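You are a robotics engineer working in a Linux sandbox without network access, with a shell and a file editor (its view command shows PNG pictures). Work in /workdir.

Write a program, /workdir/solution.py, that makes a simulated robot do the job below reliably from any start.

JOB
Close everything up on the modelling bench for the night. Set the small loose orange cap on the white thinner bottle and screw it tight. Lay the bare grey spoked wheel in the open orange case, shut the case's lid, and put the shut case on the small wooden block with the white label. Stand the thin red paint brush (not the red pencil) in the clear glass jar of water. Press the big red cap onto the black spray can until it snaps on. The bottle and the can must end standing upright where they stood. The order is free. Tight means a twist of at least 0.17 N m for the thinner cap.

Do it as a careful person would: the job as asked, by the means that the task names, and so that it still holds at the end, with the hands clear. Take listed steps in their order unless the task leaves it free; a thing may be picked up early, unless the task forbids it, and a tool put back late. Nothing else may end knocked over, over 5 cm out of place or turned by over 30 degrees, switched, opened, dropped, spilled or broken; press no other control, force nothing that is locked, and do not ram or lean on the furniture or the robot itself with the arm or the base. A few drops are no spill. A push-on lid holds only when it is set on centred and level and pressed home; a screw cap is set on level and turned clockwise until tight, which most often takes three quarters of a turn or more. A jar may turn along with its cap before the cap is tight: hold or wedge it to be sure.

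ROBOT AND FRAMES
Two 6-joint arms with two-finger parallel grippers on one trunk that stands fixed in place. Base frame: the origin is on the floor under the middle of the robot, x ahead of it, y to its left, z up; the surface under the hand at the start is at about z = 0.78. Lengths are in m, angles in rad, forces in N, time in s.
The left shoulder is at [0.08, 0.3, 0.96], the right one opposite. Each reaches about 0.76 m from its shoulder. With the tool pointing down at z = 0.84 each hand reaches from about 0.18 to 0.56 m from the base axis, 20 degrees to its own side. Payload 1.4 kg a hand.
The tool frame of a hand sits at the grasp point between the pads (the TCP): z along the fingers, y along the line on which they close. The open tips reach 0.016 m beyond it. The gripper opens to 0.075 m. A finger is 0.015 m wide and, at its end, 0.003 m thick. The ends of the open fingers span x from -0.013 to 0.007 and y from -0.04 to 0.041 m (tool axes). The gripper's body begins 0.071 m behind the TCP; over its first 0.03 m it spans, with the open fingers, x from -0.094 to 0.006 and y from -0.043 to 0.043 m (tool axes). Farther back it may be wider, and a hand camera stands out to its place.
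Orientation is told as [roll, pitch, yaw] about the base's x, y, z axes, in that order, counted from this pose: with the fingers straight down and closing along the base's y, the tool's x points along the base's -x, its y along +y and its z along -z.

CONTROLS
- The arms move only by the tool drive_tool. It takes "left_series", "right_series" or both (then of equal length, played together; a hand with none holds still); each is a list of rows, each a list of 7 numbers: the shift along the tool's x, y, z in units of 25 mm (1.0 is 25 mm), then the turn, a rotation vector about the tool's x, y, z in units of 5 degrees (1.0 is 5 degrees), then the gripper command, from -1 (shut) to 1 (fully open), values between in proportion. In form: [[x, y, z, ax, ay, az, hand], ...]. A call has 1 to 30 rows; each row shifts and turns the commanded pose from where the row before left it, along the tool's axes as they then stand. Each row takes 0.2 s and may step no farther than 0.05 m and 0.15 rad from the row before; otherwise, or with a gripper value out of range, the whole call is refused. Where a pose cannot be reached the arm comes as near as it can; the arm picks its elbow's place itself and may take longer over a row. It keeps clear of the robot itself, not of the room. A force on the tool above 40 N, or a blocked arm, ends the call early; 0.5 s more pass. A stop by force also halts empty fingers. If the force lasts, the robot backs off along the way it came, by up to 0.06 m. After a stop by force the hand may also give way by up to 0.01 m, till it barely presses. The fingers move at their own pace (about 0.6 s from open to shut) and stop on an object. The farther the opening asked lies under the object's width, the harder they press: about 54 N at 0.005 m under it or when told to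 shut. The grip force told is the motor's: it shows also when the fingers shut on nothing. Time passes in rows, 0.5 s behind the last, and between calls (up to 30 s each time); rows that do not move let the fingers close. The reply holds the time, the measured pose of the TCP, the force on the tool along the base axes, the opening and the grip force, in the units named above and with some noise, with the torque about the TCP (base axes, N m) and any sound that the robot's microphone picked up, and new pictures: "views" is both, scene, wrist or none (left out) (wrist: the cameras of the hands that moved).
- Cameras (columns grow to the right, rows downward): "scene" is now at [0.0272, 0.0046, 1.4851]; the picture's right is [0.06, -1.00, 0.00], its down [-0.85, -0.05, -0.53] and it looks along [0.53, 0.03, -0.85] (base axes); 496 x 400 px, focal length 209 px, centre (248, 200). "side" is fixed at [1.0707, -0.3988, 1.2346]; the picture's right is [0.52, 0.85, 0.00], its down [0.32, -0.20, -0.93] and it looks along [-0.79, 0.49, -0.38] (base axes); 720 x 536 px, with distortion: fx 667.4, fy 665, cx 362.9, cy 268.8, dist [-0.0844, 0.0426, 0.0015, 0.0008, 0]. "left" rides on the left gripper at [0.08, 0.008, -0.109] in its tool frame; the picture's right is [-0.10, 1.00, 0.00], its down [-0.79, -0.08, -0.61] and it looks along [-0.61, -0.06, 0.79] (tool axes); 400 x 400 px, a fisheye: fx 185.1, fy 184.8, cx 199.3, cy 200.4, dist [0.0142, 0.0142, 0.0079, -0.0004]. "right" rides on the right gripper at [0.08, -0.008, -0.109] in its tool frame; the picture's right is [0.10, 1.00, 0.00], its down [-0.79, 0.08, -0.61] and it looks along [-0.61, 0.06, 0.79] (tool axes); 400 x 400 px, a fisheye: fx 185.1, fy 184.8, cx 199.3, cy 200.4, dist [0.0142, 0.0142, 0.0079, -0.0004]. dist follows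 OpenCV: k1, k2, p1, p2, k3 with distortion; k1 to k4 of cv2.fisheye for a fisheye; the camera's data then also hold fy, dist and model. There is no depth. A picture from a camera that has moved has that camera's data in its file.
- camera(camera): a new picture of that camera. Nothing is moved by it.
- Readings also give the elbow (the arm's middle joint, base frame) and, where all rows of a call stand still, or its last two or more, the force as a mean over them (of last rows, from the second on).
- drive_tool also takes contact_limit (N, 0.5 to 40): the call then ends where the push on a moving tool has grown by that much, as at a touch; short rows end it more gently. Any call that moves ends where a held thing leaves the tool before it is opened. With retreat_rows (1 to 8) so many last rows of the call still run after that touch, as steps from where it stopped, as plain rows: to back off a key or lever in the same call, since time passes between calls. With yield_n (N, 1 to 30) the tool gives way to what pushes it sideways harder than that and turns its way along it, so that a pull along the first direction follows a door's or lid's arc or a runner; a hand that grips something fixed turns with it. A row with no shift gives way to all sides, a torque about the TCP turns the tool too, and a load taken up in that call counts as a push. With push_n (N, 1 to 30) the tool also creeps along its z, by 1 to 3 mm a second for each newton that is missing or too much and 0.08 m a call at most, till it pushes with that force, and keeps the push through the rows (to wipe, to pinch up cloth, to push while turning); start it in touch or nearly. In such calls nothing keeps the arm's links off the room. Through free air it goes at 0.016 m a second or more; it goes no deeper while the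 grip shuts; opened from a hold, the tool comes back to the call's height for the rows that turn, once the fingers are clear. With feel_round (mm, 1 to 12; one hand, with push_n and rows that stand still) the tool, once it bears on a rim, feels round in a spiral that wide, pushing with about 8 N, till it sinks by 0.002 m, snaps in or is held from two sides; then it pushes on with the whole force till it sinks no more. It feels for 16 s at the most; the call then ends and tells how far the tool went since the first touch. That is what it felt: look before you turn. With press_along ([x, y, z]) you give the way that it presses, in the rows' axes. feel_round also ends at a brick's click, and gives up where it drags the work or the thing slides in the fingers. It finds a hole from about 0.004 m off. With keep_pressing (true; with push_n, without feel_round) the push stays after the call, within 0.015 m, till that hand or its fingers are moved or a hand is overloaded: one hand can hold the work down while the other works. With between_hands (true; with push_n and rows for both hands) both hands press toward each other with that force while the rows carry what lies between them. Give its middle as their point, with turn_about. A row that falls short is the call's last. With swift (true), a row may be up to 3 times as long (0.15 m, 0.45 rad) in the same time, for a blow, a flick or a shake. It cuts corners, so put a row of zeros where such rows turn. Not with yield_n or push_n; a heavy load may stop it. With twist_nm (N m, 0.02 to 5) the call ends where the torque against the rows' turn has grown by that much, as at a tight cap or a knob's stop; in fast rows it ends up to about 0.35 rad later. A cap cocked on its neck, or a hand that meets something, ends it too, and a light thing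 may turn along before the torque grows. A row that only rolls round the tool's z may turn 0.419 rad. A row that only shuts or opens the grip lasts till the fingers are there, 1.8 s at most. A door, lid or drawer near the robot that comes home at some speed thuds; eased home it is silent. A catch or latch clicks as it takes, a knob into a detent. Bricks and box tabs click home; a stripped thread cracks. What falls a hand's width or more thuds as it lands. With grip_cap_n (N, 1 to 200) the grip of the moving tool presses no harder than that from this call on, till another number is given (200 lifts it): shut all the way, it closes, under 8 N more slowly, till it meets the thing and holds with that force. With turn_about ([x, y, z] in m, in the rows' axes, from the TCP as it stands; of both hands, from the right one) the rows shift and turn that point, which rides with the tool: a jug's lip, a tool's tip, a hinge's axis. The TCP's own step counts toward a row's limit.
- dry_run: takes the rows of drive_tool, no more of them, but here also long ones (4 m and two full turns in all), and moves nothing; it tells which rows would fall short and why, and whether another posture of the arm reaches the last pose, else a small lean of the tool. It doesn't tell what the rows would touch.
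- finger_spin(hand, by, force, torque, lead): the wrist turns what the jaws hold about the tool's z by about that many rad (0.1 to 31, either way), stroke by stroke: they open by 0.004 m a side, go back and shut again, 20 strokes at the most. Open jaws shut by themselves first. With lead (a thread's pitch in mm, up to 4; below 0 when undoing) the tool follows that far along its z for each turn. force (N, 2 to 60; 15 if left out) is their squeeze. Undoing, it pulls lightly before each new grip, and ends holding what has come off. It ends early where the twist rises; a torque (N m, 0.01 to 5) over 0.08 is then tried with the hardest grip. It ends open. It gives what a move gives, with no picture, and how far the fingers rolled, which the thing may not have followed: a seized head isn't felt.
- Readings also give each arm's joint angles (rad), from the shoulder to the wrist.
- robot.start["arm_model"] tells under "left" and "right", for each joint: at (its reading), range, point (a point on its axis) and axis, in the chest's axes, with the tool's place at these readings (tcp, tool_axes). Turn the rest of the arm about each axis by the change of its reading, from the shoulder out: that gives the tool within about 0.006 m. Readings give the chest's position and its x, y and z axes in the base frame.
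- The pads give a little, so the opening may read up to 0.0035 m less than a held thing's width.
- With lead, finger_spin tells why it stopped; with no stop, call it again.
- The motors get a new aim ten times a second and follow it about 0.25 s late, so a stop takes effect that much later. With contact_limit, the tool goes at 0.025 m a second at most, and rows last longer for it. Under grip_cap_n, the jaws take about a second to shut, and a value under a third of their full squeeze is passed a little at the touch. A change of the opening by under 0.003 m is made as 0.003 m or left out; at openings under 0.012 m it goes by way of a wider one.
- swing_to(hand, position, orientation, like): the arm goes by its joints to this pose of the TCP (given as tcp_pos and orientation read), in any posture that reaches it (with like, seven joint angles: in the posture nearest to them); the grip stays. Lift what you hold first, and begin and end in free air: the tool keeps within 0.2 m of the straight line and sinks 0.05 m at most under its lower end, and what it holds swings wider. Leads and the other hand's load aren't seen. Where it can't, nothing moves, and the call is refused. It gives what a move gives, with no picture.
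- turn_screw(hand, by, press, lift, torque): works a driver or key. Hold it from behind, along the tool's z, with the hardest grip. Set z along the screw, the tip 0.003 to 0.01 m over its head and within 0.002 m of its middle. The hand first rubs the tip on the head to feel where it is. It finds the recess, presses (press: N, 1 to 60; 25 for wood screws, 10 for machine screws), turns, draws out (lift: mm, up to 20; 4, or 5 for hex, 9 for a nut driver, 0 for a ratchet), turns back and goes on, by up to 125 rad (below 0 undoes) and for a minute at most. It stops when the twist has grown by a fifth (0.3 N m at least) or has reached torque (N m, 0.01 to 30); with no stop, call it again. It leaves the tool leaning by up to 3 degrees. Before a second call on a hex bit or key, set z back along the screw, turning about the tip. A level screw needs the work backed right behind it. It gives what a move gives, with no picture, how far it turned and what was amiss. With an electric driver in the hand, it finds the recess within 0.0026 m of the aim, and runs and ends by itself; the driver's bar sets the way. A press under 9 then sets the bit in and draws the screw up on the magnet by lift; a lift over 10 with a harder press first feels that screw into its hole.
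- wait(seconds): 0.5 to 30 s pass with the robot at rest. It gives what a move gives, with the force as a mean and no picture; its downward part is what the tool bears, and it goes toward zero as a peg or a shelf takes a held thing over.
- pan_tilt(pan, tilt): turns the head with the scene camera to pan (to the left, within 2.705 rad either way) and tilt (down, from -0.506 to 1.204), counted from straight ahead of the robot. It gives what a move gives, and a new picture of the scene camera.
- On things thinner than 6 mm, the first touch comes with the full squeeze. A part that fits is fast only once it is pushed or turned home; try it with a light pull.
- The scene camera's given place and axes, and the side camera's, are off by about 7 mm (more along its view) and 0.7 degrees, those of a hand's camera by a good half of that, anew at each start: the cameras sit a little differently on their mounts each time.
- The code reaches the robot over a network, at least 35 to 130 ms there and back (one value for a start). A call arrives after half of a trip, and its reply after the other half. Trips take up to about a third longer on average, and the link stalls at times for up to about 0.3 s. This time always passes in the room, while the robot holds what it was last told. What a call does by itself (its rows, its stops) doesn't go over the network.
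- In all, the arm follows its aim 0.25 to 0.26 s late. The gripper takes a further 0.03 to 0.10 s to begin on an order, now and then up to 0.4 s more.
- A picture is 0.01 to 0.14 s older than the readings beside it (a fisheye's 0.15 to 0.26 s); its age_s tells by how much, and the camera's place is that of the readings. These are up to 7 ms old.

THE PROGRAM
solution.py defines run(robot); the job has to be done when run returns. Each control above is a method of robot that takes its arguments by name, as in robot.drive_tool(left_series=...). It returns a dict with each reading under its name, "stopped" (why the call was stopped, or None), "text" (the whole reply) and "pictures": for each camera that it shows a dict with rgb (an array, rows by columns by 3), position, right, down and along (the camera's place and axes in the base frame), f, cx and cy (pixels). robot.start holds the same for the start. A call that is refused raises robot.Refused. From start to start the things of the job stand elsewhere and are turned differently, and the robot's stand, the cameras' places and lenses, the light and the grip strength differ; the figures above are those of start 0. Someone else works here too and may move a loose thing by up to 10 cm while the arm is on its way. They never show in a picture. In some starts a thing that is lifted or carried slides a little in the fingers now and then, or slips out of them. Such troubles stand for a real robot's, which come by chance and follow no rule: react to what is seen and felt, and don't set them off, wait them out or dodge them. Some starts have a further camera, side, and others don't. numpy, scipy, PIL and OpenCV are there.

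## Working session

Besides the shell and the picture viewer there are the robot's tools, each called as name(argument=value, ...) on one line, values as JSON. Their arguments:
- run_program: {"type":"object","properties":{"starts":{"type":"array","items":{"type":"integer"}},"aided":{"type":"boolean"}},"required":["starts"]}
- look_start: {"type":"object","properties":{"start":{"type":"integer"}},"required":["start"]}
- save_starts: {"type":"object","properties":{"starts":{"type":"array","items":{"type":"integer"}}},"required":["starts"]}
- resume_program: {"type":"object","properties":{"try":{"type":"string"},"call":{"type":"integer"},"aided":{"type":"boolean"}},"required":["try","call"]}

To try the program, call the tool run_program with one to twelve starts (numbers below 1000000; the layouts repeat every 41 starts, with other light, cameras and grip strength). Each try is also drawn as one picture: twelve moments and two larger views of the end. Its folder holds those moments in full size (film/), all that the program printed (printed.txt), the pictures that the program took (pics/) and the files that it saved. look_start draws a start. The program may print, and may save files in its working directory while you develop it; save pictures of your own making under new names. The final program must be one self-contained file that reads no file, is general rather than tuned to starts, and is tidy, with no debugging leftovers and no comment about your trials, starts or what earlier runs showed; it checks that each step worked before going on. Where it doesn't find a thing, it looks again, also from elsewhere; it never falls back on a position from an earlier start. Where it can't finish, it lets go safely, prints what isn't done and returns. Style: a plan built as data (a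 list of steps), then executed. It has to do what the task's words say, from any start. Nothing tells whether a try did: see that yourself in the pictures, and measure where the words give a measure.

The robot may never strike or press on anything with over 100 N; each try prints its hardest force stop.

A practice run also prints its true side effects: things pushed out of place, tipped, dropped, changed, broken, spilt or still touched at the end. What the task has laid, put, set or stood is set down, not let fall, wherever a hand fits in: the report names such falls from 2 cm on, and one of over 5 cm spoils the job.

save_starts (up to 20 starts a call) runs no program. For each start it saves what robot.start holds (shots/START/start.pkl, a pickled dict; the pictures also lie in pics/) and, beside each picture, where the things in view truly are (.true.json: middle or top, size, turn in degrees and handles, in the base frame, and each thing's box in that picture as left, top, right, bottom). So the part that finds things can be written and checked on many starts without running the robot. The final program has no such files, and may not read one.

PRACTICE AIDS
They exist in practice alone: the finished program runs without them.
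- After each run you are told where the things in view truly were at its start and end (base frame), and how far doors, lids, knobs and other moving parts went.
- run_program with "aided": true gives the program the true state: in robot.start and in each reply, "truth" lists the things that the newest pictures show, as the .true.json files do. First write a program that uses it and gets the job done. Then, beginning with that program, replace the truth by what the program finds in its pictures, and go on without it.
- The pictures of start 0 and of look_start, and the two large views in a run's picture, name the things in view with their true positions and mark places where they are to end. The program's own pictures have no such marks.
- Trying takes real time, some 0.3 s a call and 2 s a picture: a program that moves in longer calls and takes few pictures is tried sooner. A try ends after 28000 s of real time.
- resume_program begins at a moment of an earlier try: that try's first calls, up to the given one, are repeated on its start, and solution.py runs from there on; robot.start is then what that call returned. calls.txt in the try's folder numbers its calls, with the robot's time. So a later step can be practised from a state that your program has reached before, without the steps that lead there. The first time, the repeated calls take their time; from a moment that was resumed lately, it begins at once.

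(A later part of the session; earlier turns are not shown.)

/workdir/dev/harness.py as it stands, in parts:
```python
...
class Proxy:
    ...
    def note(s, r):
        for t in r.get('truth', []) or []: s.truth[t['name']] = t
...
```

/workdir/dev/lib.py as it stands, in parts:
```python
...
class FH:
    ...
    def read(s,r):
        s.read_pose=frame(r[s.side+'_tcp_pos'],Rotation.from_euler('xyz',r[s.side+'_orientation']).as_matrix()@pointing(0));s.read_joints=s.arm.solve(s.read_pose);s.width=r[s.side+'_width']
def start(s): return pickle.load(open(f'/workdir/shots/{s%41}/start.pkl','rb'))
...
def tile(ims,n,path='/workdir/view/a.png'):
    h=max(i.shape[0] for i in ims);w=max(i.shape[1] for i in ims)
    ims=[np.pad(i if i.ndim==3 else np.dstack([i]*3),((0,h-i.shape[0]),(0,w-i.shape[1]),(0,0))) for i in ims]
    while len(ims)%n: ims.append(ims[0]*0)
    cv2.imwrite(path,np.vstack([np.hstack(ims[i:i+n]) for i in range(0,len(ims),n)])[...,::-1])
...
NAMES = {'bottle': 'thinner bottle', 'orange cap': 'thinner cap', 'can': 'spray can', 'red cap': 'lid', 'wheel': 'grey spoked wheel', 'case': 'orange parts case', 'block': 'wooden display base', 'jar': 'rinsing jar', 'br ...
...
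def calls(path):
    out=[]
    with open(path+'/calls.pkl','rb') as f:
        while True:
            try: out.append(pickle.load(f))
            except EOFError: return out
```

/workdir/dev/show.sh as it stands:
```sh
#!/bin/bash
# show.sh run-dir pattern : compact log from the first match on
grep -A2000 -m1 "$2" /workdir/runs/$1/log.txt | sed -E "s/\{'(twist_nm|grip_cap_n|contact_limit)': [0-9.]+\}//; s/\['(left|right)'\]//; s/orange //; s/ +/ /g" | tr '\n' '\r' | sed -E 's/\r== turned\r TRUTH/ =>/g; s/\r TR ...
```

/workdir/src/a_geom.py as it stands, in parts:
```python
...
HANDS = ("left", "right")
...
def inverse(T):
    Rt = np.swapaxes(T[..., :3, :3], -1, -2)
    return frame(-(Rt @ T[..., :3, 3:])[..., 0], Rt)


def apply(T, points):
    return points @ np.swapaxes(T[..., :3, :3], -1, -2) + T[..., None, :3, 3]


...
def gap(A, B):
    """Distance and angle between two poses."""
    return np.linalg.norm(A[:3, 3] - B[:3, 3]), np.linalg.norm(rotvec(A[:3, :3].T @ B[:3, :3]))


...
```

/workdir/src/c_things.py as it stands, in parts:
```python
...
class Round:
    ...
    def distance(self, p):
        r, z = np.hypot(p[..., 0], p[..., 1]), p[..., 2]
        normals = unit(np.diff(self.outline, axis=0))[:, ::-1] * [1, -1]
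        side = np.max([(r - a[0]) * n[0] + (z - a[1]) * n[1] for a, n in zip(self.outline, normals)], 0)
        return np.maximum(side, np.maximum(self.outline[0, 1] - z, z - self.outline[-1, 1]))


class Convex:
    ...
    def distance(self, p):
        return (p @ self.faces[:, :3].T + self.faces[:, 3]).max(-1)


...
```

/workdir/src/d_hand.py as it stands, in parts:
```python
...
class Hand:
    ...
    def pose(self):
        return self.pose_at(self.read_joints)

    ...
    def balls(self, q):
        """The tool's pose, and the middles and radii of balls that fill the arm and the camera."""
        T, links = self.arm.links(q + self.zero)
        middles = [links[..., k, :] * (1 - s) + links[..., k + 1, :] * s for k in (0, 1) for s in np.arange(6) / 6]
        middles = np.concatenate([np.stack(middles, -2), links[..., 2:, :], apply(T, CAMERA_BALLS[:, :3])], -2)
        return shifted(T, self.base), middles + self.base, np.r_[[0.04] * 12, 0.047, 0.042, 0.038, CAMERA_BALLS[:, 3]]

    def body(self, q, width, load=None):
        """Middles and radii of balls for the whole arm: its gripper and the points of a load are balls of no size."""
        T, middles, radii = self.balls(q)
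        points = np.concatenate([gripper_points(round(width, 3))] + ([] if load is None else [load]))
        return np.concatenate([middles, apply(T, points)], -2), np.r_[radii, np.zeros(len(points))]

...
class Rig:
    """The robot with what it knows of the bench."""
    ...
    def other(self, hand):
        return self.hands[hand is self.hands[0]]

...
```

```bash
cd /workdir; grep -o "hand out of reach.*" runs/021_start15/log.txt | cut -c1-260 | head -2; grep -h -o "the arm would [a-z' ]*" runs/021_*/log.txt | sort | uniq -c; echo "--22"; dev/show.sh 021_start22 "===== stand_brush" 40 150 | grep -v "^ #.*n2 .*g0 $" | grep -v "w30.0 g0 $" | head -14; echo "--36"; grep -n "TROUBLE\|=====" runs/021_start36/log.txt | tr '\n' ' '; dev/show.sh 021_start36 "===== lay_wheel" 16 150 | tail -7 | head -5; grep "twist \[" runs/021_start36/log.txt | awk 'NR%14==0' | head -12 | cut -c1-60; grep -A60 "===== screw" runs/021_start36/log.txt | grep -B3 -m1 TROUBLE | cut -c1-200; grep "screw plan" runs/021_start36/log.txt
```

```text
hand out of reach, approached as far as the arm can': "row 18 (row 18: the arm would meet the robot's body; short by 0.017 m and 0.07 rad)"} 
hand out of reach, approached as far as the arm can': "row 1 (row 1: the arm would meet the robot's body; short by 0.01 m and 0.035 rad)"} 
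    408 the arm would meet the other arm
     56 the arm would meet the robot's body
--22
===== stand_brush
plan brush 1.33 left q [-57. 0. 155. 19. -12. 109.] [-12. 37. 86. -9. 18. 6.]
plan brush 1.33 left q [-57. 0. 155. 19. -12. 109.] [-12. 37. 86. -9. 18. 6.]
 #125 t222.1 l n25 p[237.7 163.6 850.7] F[ 2. -0. 2.] M[0.04 0.09 0.02] w29.5 g0 
 #126 t223.1 l n2 p[237.9 163.1 850.8] F[ 1. -0. 1.] M[-0.02 0.05 0.05] w29.5 g0  => brush [313 175 783] y13.0 t0 
 #127 t224.3 l n5 p[239.6 161.9 836.2] F[-1. -0. 1.] M[ 0.01 -0.01 0.07] w29.5 g0 {'left hand out of reach, approached as far as the arm can': "row 3 
 #128 t225.2 l n3 p[239.5 161.9 836.2] F[-0. -0. 1.] M[0.02 0.05 0.02] w29.5 g0 {'left hand out of reach, approached as far as the arm can': "row 1 (r
 #129 t226.0 l n3 p[239.5 161.9 836.2] F[ 0. -0. 2.] M[-0.01 0.03 0.02] w29.5 g0 {'left hand out of reach, approached as far as the arm can': "row 1 (
 #130 t226.8 l n3 p[239.5 162. 836.1] F[-1. -0. 2.] M[0. 0.06 0.03] w29.5 g0 {'left hand out of reach, approached as far as the arm can': "row 1 (row 
 #131 t227.6 l n3 p[239.5 162. 836.1] F[-1. 0. 2.] M[-0.03 0.06 0.01] w29.5 g0 {'left hand out of reach, approached as far as the arm can': "row 1 (ro
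 #132 t228.7 l n2 p[239.4 162. 836.1] F[-0. -0. 2.] M[0. 0.05 0.03] w29.5 g0  => brush [313 175 783] y13.0 t0 
 #133 t229.5 l n3 p[239.4 162.1 836.1] F[-1. 1. 1.] M[0.01 0.04 0.02] w29.5 g0 {'left hand out of reach, approached as far as the arm can': "row 1 (ro
 #134 t230.3 l n3 p[239.4 162.1 836. ] F[ 0. -0. 2.] M[-0.02 0.01 0.04] w29.5 g0 {'left hand out of reach, approached as far as the arm can': "row 1 (
 #135 t231.1 l n3 p[239.4 162.1 836. ] F[ 0. -1. 2.] M[-0.01 0.07 0.07] w29.5 g0 {'left hand out of reach, approached as far as the arm can': "row 1 (
--36
14:===== set_thinner_cap 58:===== lay_wheel 71:TROUBLE the wheel is not between the fingers 78:===== lay_wheel 112:===== shut_case 125:===== put_case 149:===== cap_can 200:===== stand_brush 237:===== screw_thinner_cap 308:TROUBLE the cap is not between the fingers 316:===== screw_thinner_cap 1698:TROUBLE the cap does not get tight  #51 t97.8 r n3 p[ 427.3 -303.1 805.5] F[-2. 1. 2.] M[-0.04 -0.07 0.01] w48.0 g57 
TROUBLE the wheel is not between the fingers
 #52 t98.7 r n2 p[ 427.3 -303.1 805.5] F[-3. 0. 2.] M[-0.01 -0.06 -0.01] w48.0 g57  => bottle [ 538 -210 838] y-143.0 t0 | cap [ 538 -210 895] y-141.0
 #53 t100.1 r n3 p[ 427.2 -303.1 805.3] F[-3. 1. 2.] M[-0.02 0. -0.02] w57.7 g0 
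 #54 t101.3 r n3 p[ 426.9 -302.8 835.3] F[ 0. 0. -2.] M[ 0.05 -0.06 -0.05] w57.7 g0 
   twist [ 0.01 -0.01  0.01] 0.03 0.01
   twist [ 0.01  0.01 -0.01] -0.01 0.02
   twist [-0.    0.01  0.  ] 0.0 0.0
   twist [-0.04 -0.03 -0.03] -0.02 0.04
   twist [-0.02 -0.04  0.  ] 0.02 0.02
   twist [-0.02 -0.01  0.01] 0.05 0.03
   twist [-0.01 -0.01 -0.01] 0.0 0.01
   twist [-0.02 -0.01 -0.01] 0.01 0.04
   twist [-0.01 -0.02 -0.03] -0.01 0.04
   twist [-0.03 -0.02  0.  ] 0.02 0.02
   twist [-0.01  0.01  0.  ] -0.01 -0.01
   twist [-0.03 -0.04  0.  ] 0.01 0.01
screw plan 1.53 320.0 [-0.09 -0.02  0.01]
screw plan 1.58 320.0 [-0.09 -0.02  0.01]
```

View /workdir/start0/pics/000_side.png

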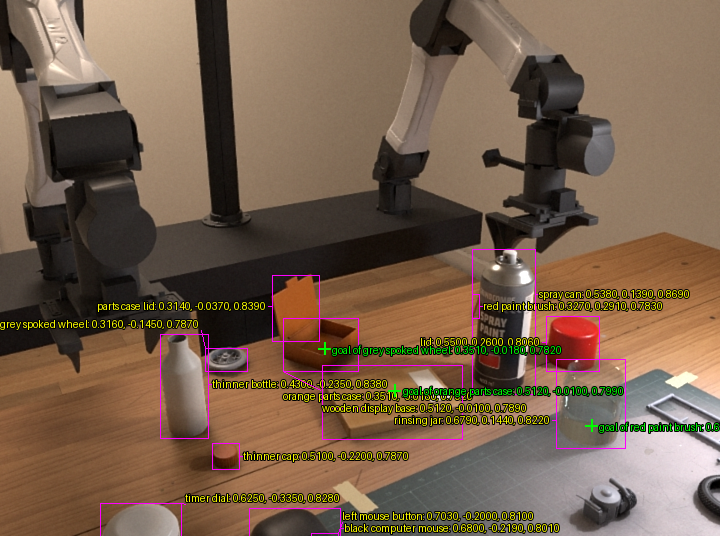

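```bash
cd /workdir; dev/show.sh 021_start36 "===== screw" 72 300 | sed -E "s/ F\[[^]]*\] M\[[^]]*\]//; s/\{'right hand out of reach, approached as far as the arm can': .row [0-9]+ \(//; s/the arm would meet//" | cut -c1-130 | awk 'NR>22' | grep -v twist | head -40; for s in 15 22 31; do grep "screw plan" runs/021_start$s/log.txt; grep -c "other arm" runs/021_start$s/log.txt; done;  grep -c "other arm" runs/020*/log.txt; grep -A3 "#5[01] " runs/021_start36/log.txt | head -0;  dev/show.sh 021_start36 "===== lay_wheel" 14 150 | sed -E "s/ F\[[^]]*\] M\[[^]]*\]//" | tail -9 | head -7
```

```text
 #191 t316.7 r n2 p[ 446.9 -219.7 930.2] w40.2 g0 
 #192 t317.6 r n2 p[ 446.5 -218.7 932. ] w40.2 g0 
 #193 t318.6 r n2 p[ 446.6 -219.8 933.9] w40.2 g0 
 #194 t319.6 r n2 p[ 446.6 -219.8 934. ] w40.2 g0  => cap [ 449 -222 899] y-141.0 t1 | bottle [ 449 -221 842] y-143.0 t1 
 #195 t320.4 r n3 p[ 447.8 -220. 932.1] w40.2 g0 row 1:  the other arm; short by 0.008 m and 0.017 rad)'} 
 #196 t321.2 r n3 p[ 447.8 -220. 932.1] w40.2 g0 row 1:  the other arm; short by 0.012 m and 0.017 rad)'} 
 #197 t321.9 r n3 p[ 447.2 -220.1 931.1] w40.2 g0 row 1:  the other arm; short by 0.012 m and 0.0 rad)'} 
 #198 t322.7 r n3 p[ 447.2 -220.1 931.1] w40.2 g0 row 1:  the other arm; short by 0.014 m and 0.017 rad)'} 
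 #199 t323.5 r n3 p[ 447.1 -220.1 931.1] w40.2 g0 row 1:  the other arm; short by 0.013 m and 0.0 rad)'} 
 #200 t324.4 r n2 p[ 447.1 -220.1 931.1] w40.2 g0  => cap [ 449 -222 900] y-141.0 t1 | bottle [ 449 -221 843] y-143.0 t1 
 #201 t325.3 r n3 p[ 447.1 -220.1 931.1] w40.2 g0 row 1:  the other arm; short by 0.011 m and 0.0 rad)'} 
 #202 t326.1 r n3 p[ 447.1 -220.1 931.1] w40.2 g0 row 1:  the other arm; short by 0.011 m and 0.0 rad)'} 
 #203 t326.8 r n3 p[ 447.1 -220.1 931.1] w40.2 g0 row 1:  the other arm; short by 0.012 m and 0.0 rad)'} 
 #204 t327.6 r n3 p[ 447. -220.1 931.1] w40.2 g0 row 1:  the other arm; short by 0.011 m and 0.0 rad)'} 
 #205 t328.6 r n2 p[ 447. -220.2 931.1] w40.2 g0  => cap [ 449 -222 900] y-141.0 t1 | bottle [ 449 -221 843] y-143.0 t1 
 #206 t329.4 r n3 p[ 447. -220.2 931.1] w40.2 g0 row 1:  the other arm; short by 0.011 m and 0.0 rad)'} 
 #207 t330.2 r n3 p[ 447. -220.2 931.1] w40.2 g0 row 1:  the other arm; short by 0.011 m and 0.0 rad)'} 
 #208 t330.9 r n3 p[ 447. -220.2 931.1] w40.2 g0 row 1:  the other arm; short by 0.013 m and 0.0 rad)'} 
 #209 t331.7 r n3 p[ 446.9 -220.2 931.1] w40.2 g0 row 1:  the other arm; short by 0.011 m and 0.0 rad)'} 
 #210 t332.7 r n2 p[ 446.9 -220.2 931.1] w40.2 g0  => cap [ 449 -222 901] y-141.0 t1 | bottle [ 449 -221 843] y-143.0 t1 
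 #211 t333.5 r n3 p[ 446.9 -220.2 931.1] w40.2 g0 row 1:  the other arm; short by 0.01 m and 0.0 rad)'} 
 #212 t334.3 r n3 p[ 446.9 -220.2 931.1] w40.2 g0 row 1:  the other arm; short by 0.011 m and 0.0 rad)'} 
 #213 t335.1 r n3 p[ 446.9 -220.2 931.1] w40.2 g0 row 1:  the other arm; short by 0.01 m and 0.0 rad)'} 
 #214 t335.8 r n3 p[ 446.9 -220.3 931.1] w40.2 g0 row 1:  the other arm; short by 0.011 m and 0.0 rad)'} 
 #215 t336.6 r n4 p[ 446.8 -220.3 931.1] w40.2 g0 row 1:  the other arm; short by 0.022 m and 0.105 rad)'} 
 #216 t337.4 r n8 p[ 446.8 -220.3 931.1] w40.2 g0 row 1:  the other arm; short by 0.006 m and 0.07 rad)'} 
 #217 t338.2 r n8 p[ 446.8 -220.3 931.1] w40.2 g0 row 1:  the other arm; short by 0.005 m and 0.07 rad)'} 
 #218 t339.0 r n8 p[ 446.8 -220.3 931.1] w40.2 g0 row 1:  the other arm; short by 0.007 m and 0.07 rad)'} 
 #219 t339.7 r n8 p[ 446.8 -220.3 931.1] w40.2 g0 row 1:  the other arm; short by 0.007 m and 0.07 rad)'} 
 #220 t341.3 r n3 p[ 446.7 -220. 931.1] w0.0 g44 
 #221 t342.7 r n3 p[ 446.7 -220.3 931.1] w40.2 g0 
 #222 t343.5 r n1 p[ 446.7 -220.3 931.1] w40.2 g0 row 1:  the other arm; short by 0.019 m and 0.017 rad)'} 
 #223 t344.4 r n1 p[ 445.1 -220. 933.6] w40.2 g0 
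 #224 t345.4 r n6 p[ 453.1 -224.9 943. ] w40.2 g0 row 2:  the other arm; short by 0.004 m and 0.035 rad)'} 
 #225 t350.5 r n22 p[ 237.1 -598.2 1027.8] w40.2 g0 
 #226 t353.5 l n12 p[ 531.3 -199.4 855.9] w42.5 g33 
 #227 t354.7 l n3 p[ 531.1 -201.3 846.9] w42.5 g33 
 #228 t355.7 l n2 p[ 533.1 -202.7 846.7] w42.5 g34 
 #229 t357.1 l n3 p[ 534.2 -204.1 849.3] w74.9 g0 
 #230 t359.4 l n9 p[ 490.5 -168.5 878.3] w74.9 g0 
screw plan 0.41 330.0 [0. 0. 0.]
0
screw plan 0.01 300.0 [0. 0. 0.]
0
screw plan 0.02 310.0 [0. 0. 0.]
0
runs/020_start0/log.txt:0
runs/020_start7/log.txt:0
 #47 t93.2 r n4 p[ 426.8 -300.5 826.5] w74.9 g0 
 #48 t94.2 r n2 p[ 426.7 -300.5 826.5] w74.9 g0  => wheel [ 429 -300 787] y134.0 t0 
 #49 t95.4 r n3 p[ 427.2 -301.2 805.8] w74.9 g0 
 #50 t96.4 r n2 p[ 427. -301.9 805.9] w74.9 g0  => wheel [ 429 -300 787] y134.0 t0 
 #51 t97.8 r n3 p[ 427.3 -303.1 805.5] w48.0 g57 
TROUBLE the wheel is not between the fingers
 #52 t98.7 r n2 p[ 427.3 -303.1 805.5] w48.0 g57  => bottle [ 538 -210 838] y-143.0 t0 | cap [ 538 -210 895] y-141.0
```

```bash
cd /workdir
cat > dev/t19.py <<'E'
exec(open('/workdir/dev/lib.py').read())
for run in ['021_start12','021_start15','021_start22','021_start36','020_start0','020_start7','021_start31']:
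    C=calls('/workdir/runs/'+run)
    class R: start=C[0][2]
    rig=Rig(R); seen=set(); best=(9,)
    for i,(name,k,r,tag) in enumerate(C):
        if 'left_tcp_pos' not in r: continue
        rig.note(r)
        L,Rr=rig.hands
        for h in rig.hands:
            m=r.get(h.side+' hand out of reach, approached as far as the arm can')
            if m or (h is Rr and gap(L.pose,Rr.pose)[0]<0.1):
                mid,rad=h.body(h.read_joints,h.width)
                o=rig.other(h); d=o.distance(mid,o.read_joints,o.width)-rad
                if not m:
                    best=min(best,(d[15:19].min(),d[19:].min(),i)); continue
                key=tuple((h.pose[:3,3]*150).round())
                if key in seen: continue
                seen.add(key)
                if 'body' in m:
                    low=np.argsort(mid[:,0]-rad+np.maximum(mid[:,2]-rad-0.88,0)+9*(np.arange(len(rad))<3))[:1]
                    print(run,i,h.side,'body',np.degrees(h.read_joints).round(),low,mid[low]*1e3,rad[low], 'cam',mid[15]*1e3)
                elif len(seen)<9: print(run,i,'other cam %.1f grip %.1f'%(d[15:19].min()*1e3,d[19:].min()*1e3),np.degrees(L.read_joints).round(),np.degrees(Rr.read_joints).round())
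    print(run,'free min',np.array(best[:2])*1e3)
E
python3 dev/t19.py; python3 - <<'E'
import pickle,numpy as np
for s in (0,36):
    c=pickle.load(open(f'/workdir/dev/x/cal{s}.pkl','rb'))
    for h in ('left','right'): print(s,h,np.degrees(c[h][0]).round(1),(c[h][1]*1e3).round(1))
E
```

```text
021_start12 71 right body [ 58.  29. 107.  35.  29.  73.] [15] [[179.34  40.52 875.72]] [0.02] cam [179.34  40.52 875.72]
021_start12 85 right body [ 58.  29. 107.  35.  29.  73.] [15] [[179.56  40.74 875.06]] [0.02] cam [179.56  40.74 875.06]
021_start12 free min [9000.]
021_start15 78 left body [-42. -37. 139.  49.  -1.  -4.] [3] [[  16.14  338.98 1066.04]] [0.04] cam [ 104.12  249.56 1005.87]
021_start15 free min [10.97 13.37]
021_start22 127 left body [-57.  -8. 151.  32. -12. 110.] [21] [[126.07 180.95 874.31]] [0.] cam [292.52 177.73 965.07]
021_start22 free min [ 3.8  12.89]
021_start36 187 other cam 19.8 grip 45.2 [-58.  53.  84. -23. -17.  -2.] [ 6. 28. 72. 67.  8. 45.]
021_start36 189 other cam 18.8 grip 43.7 [-58.  53.  84. -23. -17.  -2.] [ 6. 28. 72. 68.  8. 45.]
021_start36 195 other cam 10.1 grip 16.9 [-57.  53.  84. -23. -16.  -2.] [ 5. 36. 68. 76. -5. 44.]
021_start36 224 other cam 14.8 grip 21.5 [-57.  52.  84. -23. -16.  -2.] [ 5. 34. 69. 74. -2. 45.]
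021_start36 256 other cam 24.6 grip 43.6 [-57.  52.  84. -22. -16.  -2.] [ 6. 26. 72. 67.  8. 46.]
021_start36 258 other cam 22.5 grip 42.9 [-57.  52.  84. -22. -16.  -2.] [ 6. 27. 72. 67.  8. 46.]
021_start36 278 other cam 13.3 grip 9.2 [-58.  52.  83. -22. -16.  -2.] [ 5. 41. 65. 78. -8. 44.]
021_start36 304 other cam 13.3 grip 7.8 [-57.  52.  83. -22. -17.  -2.] [ 5. 41. 65. 78. -7. 44.]
021_start36 free min [ 9.28 14.73]
020_start0 free min [ 6.87 13.2 ]
020_start7 free min [ 7.6  11.61]
021_start31 free min [ 6.12 13.97]
0 left [ 0.1  0.3 -0.3 -1.5 -0.6  2.7] [-8.6 -4.5 -0.9]
0 right [-0.1  0.2 -0.2 -0.9  0.4 -1.7] [-4.9  3.4  0.1]
36 left [ 0.2  0.1 -0.1 -0.9  0.5 -4.1] [-4.4  3.1 -1.6]
36 right [-0.5  0.1 -0.1  5.3 -1.  -0.2] [21.6  1.7 -6.7]
```

```bash
cd /workdir; cat > dev/t20.py <<'E'
exec(open('/workdir/dev/lib.py').read())
p=start(0)['pictures']['side']
def ray(u,v):
    x=cv2.undistortPoints(np.array([[[u,v]]],float),np.array([[p['f'],0,p['cx']],[0,p['fy'],p['cy']],[0,0,1]]),np.array(p['dist']))[0,0]
    return x[0]*np.array(p['right'])+x[1]*np.array(p['down'])+np.array(p['along'])
o=np.array(p['position'])
def hit(u,v,ax,val): d=ray(u,v); return o+d*(val-o[ax])/d[ax]
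print('post',hit(226,220,1,0)*1e3,'foot',hit(394,209,1,.3)*1e3)
for z in (.84,.85,.86): print(z,[ (hit(u,v,2,z)*1e3).round() for u,v in ((482,211),(240,258),(445,189),(240,213))])
for run in ['021_start12','021_start22','021_start15','021_start36','020_start0','020_start7','021_start31']:
    C=calls('/workdir/runs/'+run)
    class R: start=C[0][2]
    rig=Rig(R); seen=set(); best=(9,)
    for i,(name,k,r,tag) in enumerate(C):
        if 'left_tcp_pos' not in r: continue
        rig.note(r)
        L,Rr=rig.hands
        m=r.get('right hand out of reach, approached as far as the arm can','')
        if gap(L.pose,Rr.pose)[0]<0.13:
            mid,rad=Rr.body(Rr.read_joints,Rr.width)
            T,lm,lr=L.balls(L.read_joints)
            D=np.linalg.norm(mid[:19,None]-lm,axis=-1)-rad[:19,None]-lr
            a=np.unravel_index(D.argmin(),D.shape)
            d=L.distance(mid,L.read_joints,L.width)-rad
            txt='%s %d ball %.1f %s cam %.1f grip %.1f camInLeft %s'%(run,i,D.min()*1e3,np.array(a),d[15:19].min()*1e3,d[19:].min()*1e3,(apply(inverse(T),mid[15:16])[0]*1e3).round())
            if not m: best=min(best,(D.min(),txt)); continue
            key=tuple((Rr.pose[:3,3]*150).round())
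            if key in seen: continue
            seen.add(key); print('BLOCK',txt)
    print('free',best[-1])
E
python3 dev/t20.py
```

```text
post [-58.83   0.   853.01] foot [ 51.17 300.   854.16]
0.84 [array([115., 468., 840.]), array([106., -39., 840.]), array([-53., 507., 840.]), array([-125.,   53.,  840.])]
0.85 [array([140., 446., 850.]), array([130., -48., 850.]), array([-24., 484., 850.]), array([-95.,  42., 850.])]
0.86 [array([164., 424., 860.]), array([154., -58., 860.]), array([  4., 461., 860.]), array([-64.,  30., 860.])]
free 9
free 021_start22 208 ball 25.9 [15 14] cam 4.3 grip 13.6 camInLeft [-148.   -7. -109.]
free 021_start15 185 ball 35.9 [15 14] cam 13.1 grip 15.6 camInLeft [-152.  -13.  -99.]
BLOCK 021_start36 187 ball 28.1 [15 14] cam 19.8 grip 45.2 camInLeft [-167.    6. -135.]
BLOCK 021_start36 189 ball 25.8 [15 14] cam 18.8 grip 43.7 camInLeft [-164.    6. -135.]
BLOCK 021_start36 195 ball 20.2 [15 14] cam 10.1 grip 16.9 camInLeft [-159.    6. -137.]
BLOCK 021_start36 224 ball 20.8 [15 14] cam 14.8 grip 21.5 camInLeft [-161.    7. -139.]
BLOCK 021_start36 258 ball 25.6 [15 14] cam 22.5 grip 42.9 camInLeft [-165.    6. -137.]
BLOCK 021_start36 278 ball 17.2 [15 14] cam 13.3 grip 9.2 camInLeft [-149.   14. -127.]
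BLOCK 021_start36 304 ball 15.7 [15 14] cam 13.3 grip 7.8 camInLeft [-148.   10. -126.]
BLOCK 021_start36 433 ball 14.0 [15 14] cam 13.5 grip 7.3 camInLeft [-144.   10. -124.]
BLOCK 021_start36 658 ball 13.4 [15 14] cam 13.0 grip 5.1 camInLeft [-143.   10. -124.]
free 021_start36 1197 ball 11.7 [15 14] cam 11.7 grip 2.8 camInLeft [-139.    9. -120.]
free 020_start0 158 ball 32.4 [15 14] cam 7.6 grip 18.6 camInLeft [-159.   -8. -112.]
free 020_start7 256 ball 31.6 [15 14] cam 10.9 grip 5.7 camInLeft [-145.    9.  -98.]
free 021_start31 233 ball 27.0 [15 14] cam 8.1 grip 10.9 camInLeft [-148.   -4. -106.]
```

```bash
cd /workdir; cat > dev/t21.py <<'E'
exec(open('/workdir/dev/lib.py').read())
for run in sorted(glob.glob('/workdir/runs/02[01]_*')):
    C=calls(run); last={}; out=[]
    for i,(name,k,r,tag) in enumerate(C):
        for t in r.get('truth') or []:
            if t['name'] in NAMES.values():
                c=np.array(t['centre']); n=t['name']
                if n in last and np.linalg.norm(c-last[n])>0.012 and 'left_tcp_pos' in r and min(np.linalg.norm(c-r[h+'_tcp_pos']) for h in HANDS)>0.1: out.append((i,n[-9:],((c-last[n])*1e3).round()))
                last[n]=c
    print(run[-11:],out)
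C=calls('/workdir/runs/021_start36')
ims=[cv2.resize(C[i][2]['pictures']['right']['rgb'][110:310,100:300],None,fx=2,fy=2,interpolation=cv2.INTER_CUBIC) for i in range(50,68) if C[i][2].get('pictures',{}).get('right')]
print([(i,C[i][3],np.round(np.array(C[i][2]['right_tcp_pos'])*1e3),np.degrees(C[i][2]['right_orientation']).round(),C[i][2]['right_width']) for i in range(50,68) if C[i][2].get('pictures',{}).get('right')][-3:])
tile([ims[0],ims[1],ims[-1]],3)
E
python3 dev/t21.py
```

```text
/020_start0 []
/020_start7 []
021_start12 []
021_start15 []
021_start18 []
021_start22 []
021_start29 []
021_start31 []
021_start36 [(147, 'int brush', array([ 79., -62.,  -1.]))]
/021_start6 []
[(62, 'look wheel', array([ 428., -302.,  826.]), array([  0.,  -5., -16.]), 0.0749), (64, 'look wheel', array([ 428., -302.,  805.]), array([  0.,  -6., -16.]), 0.0749), (67, 'look wheel holding wheel', array([ 427., -302.,  816.]), array([  0.,  -5., -16.]), 0.0546)]
```

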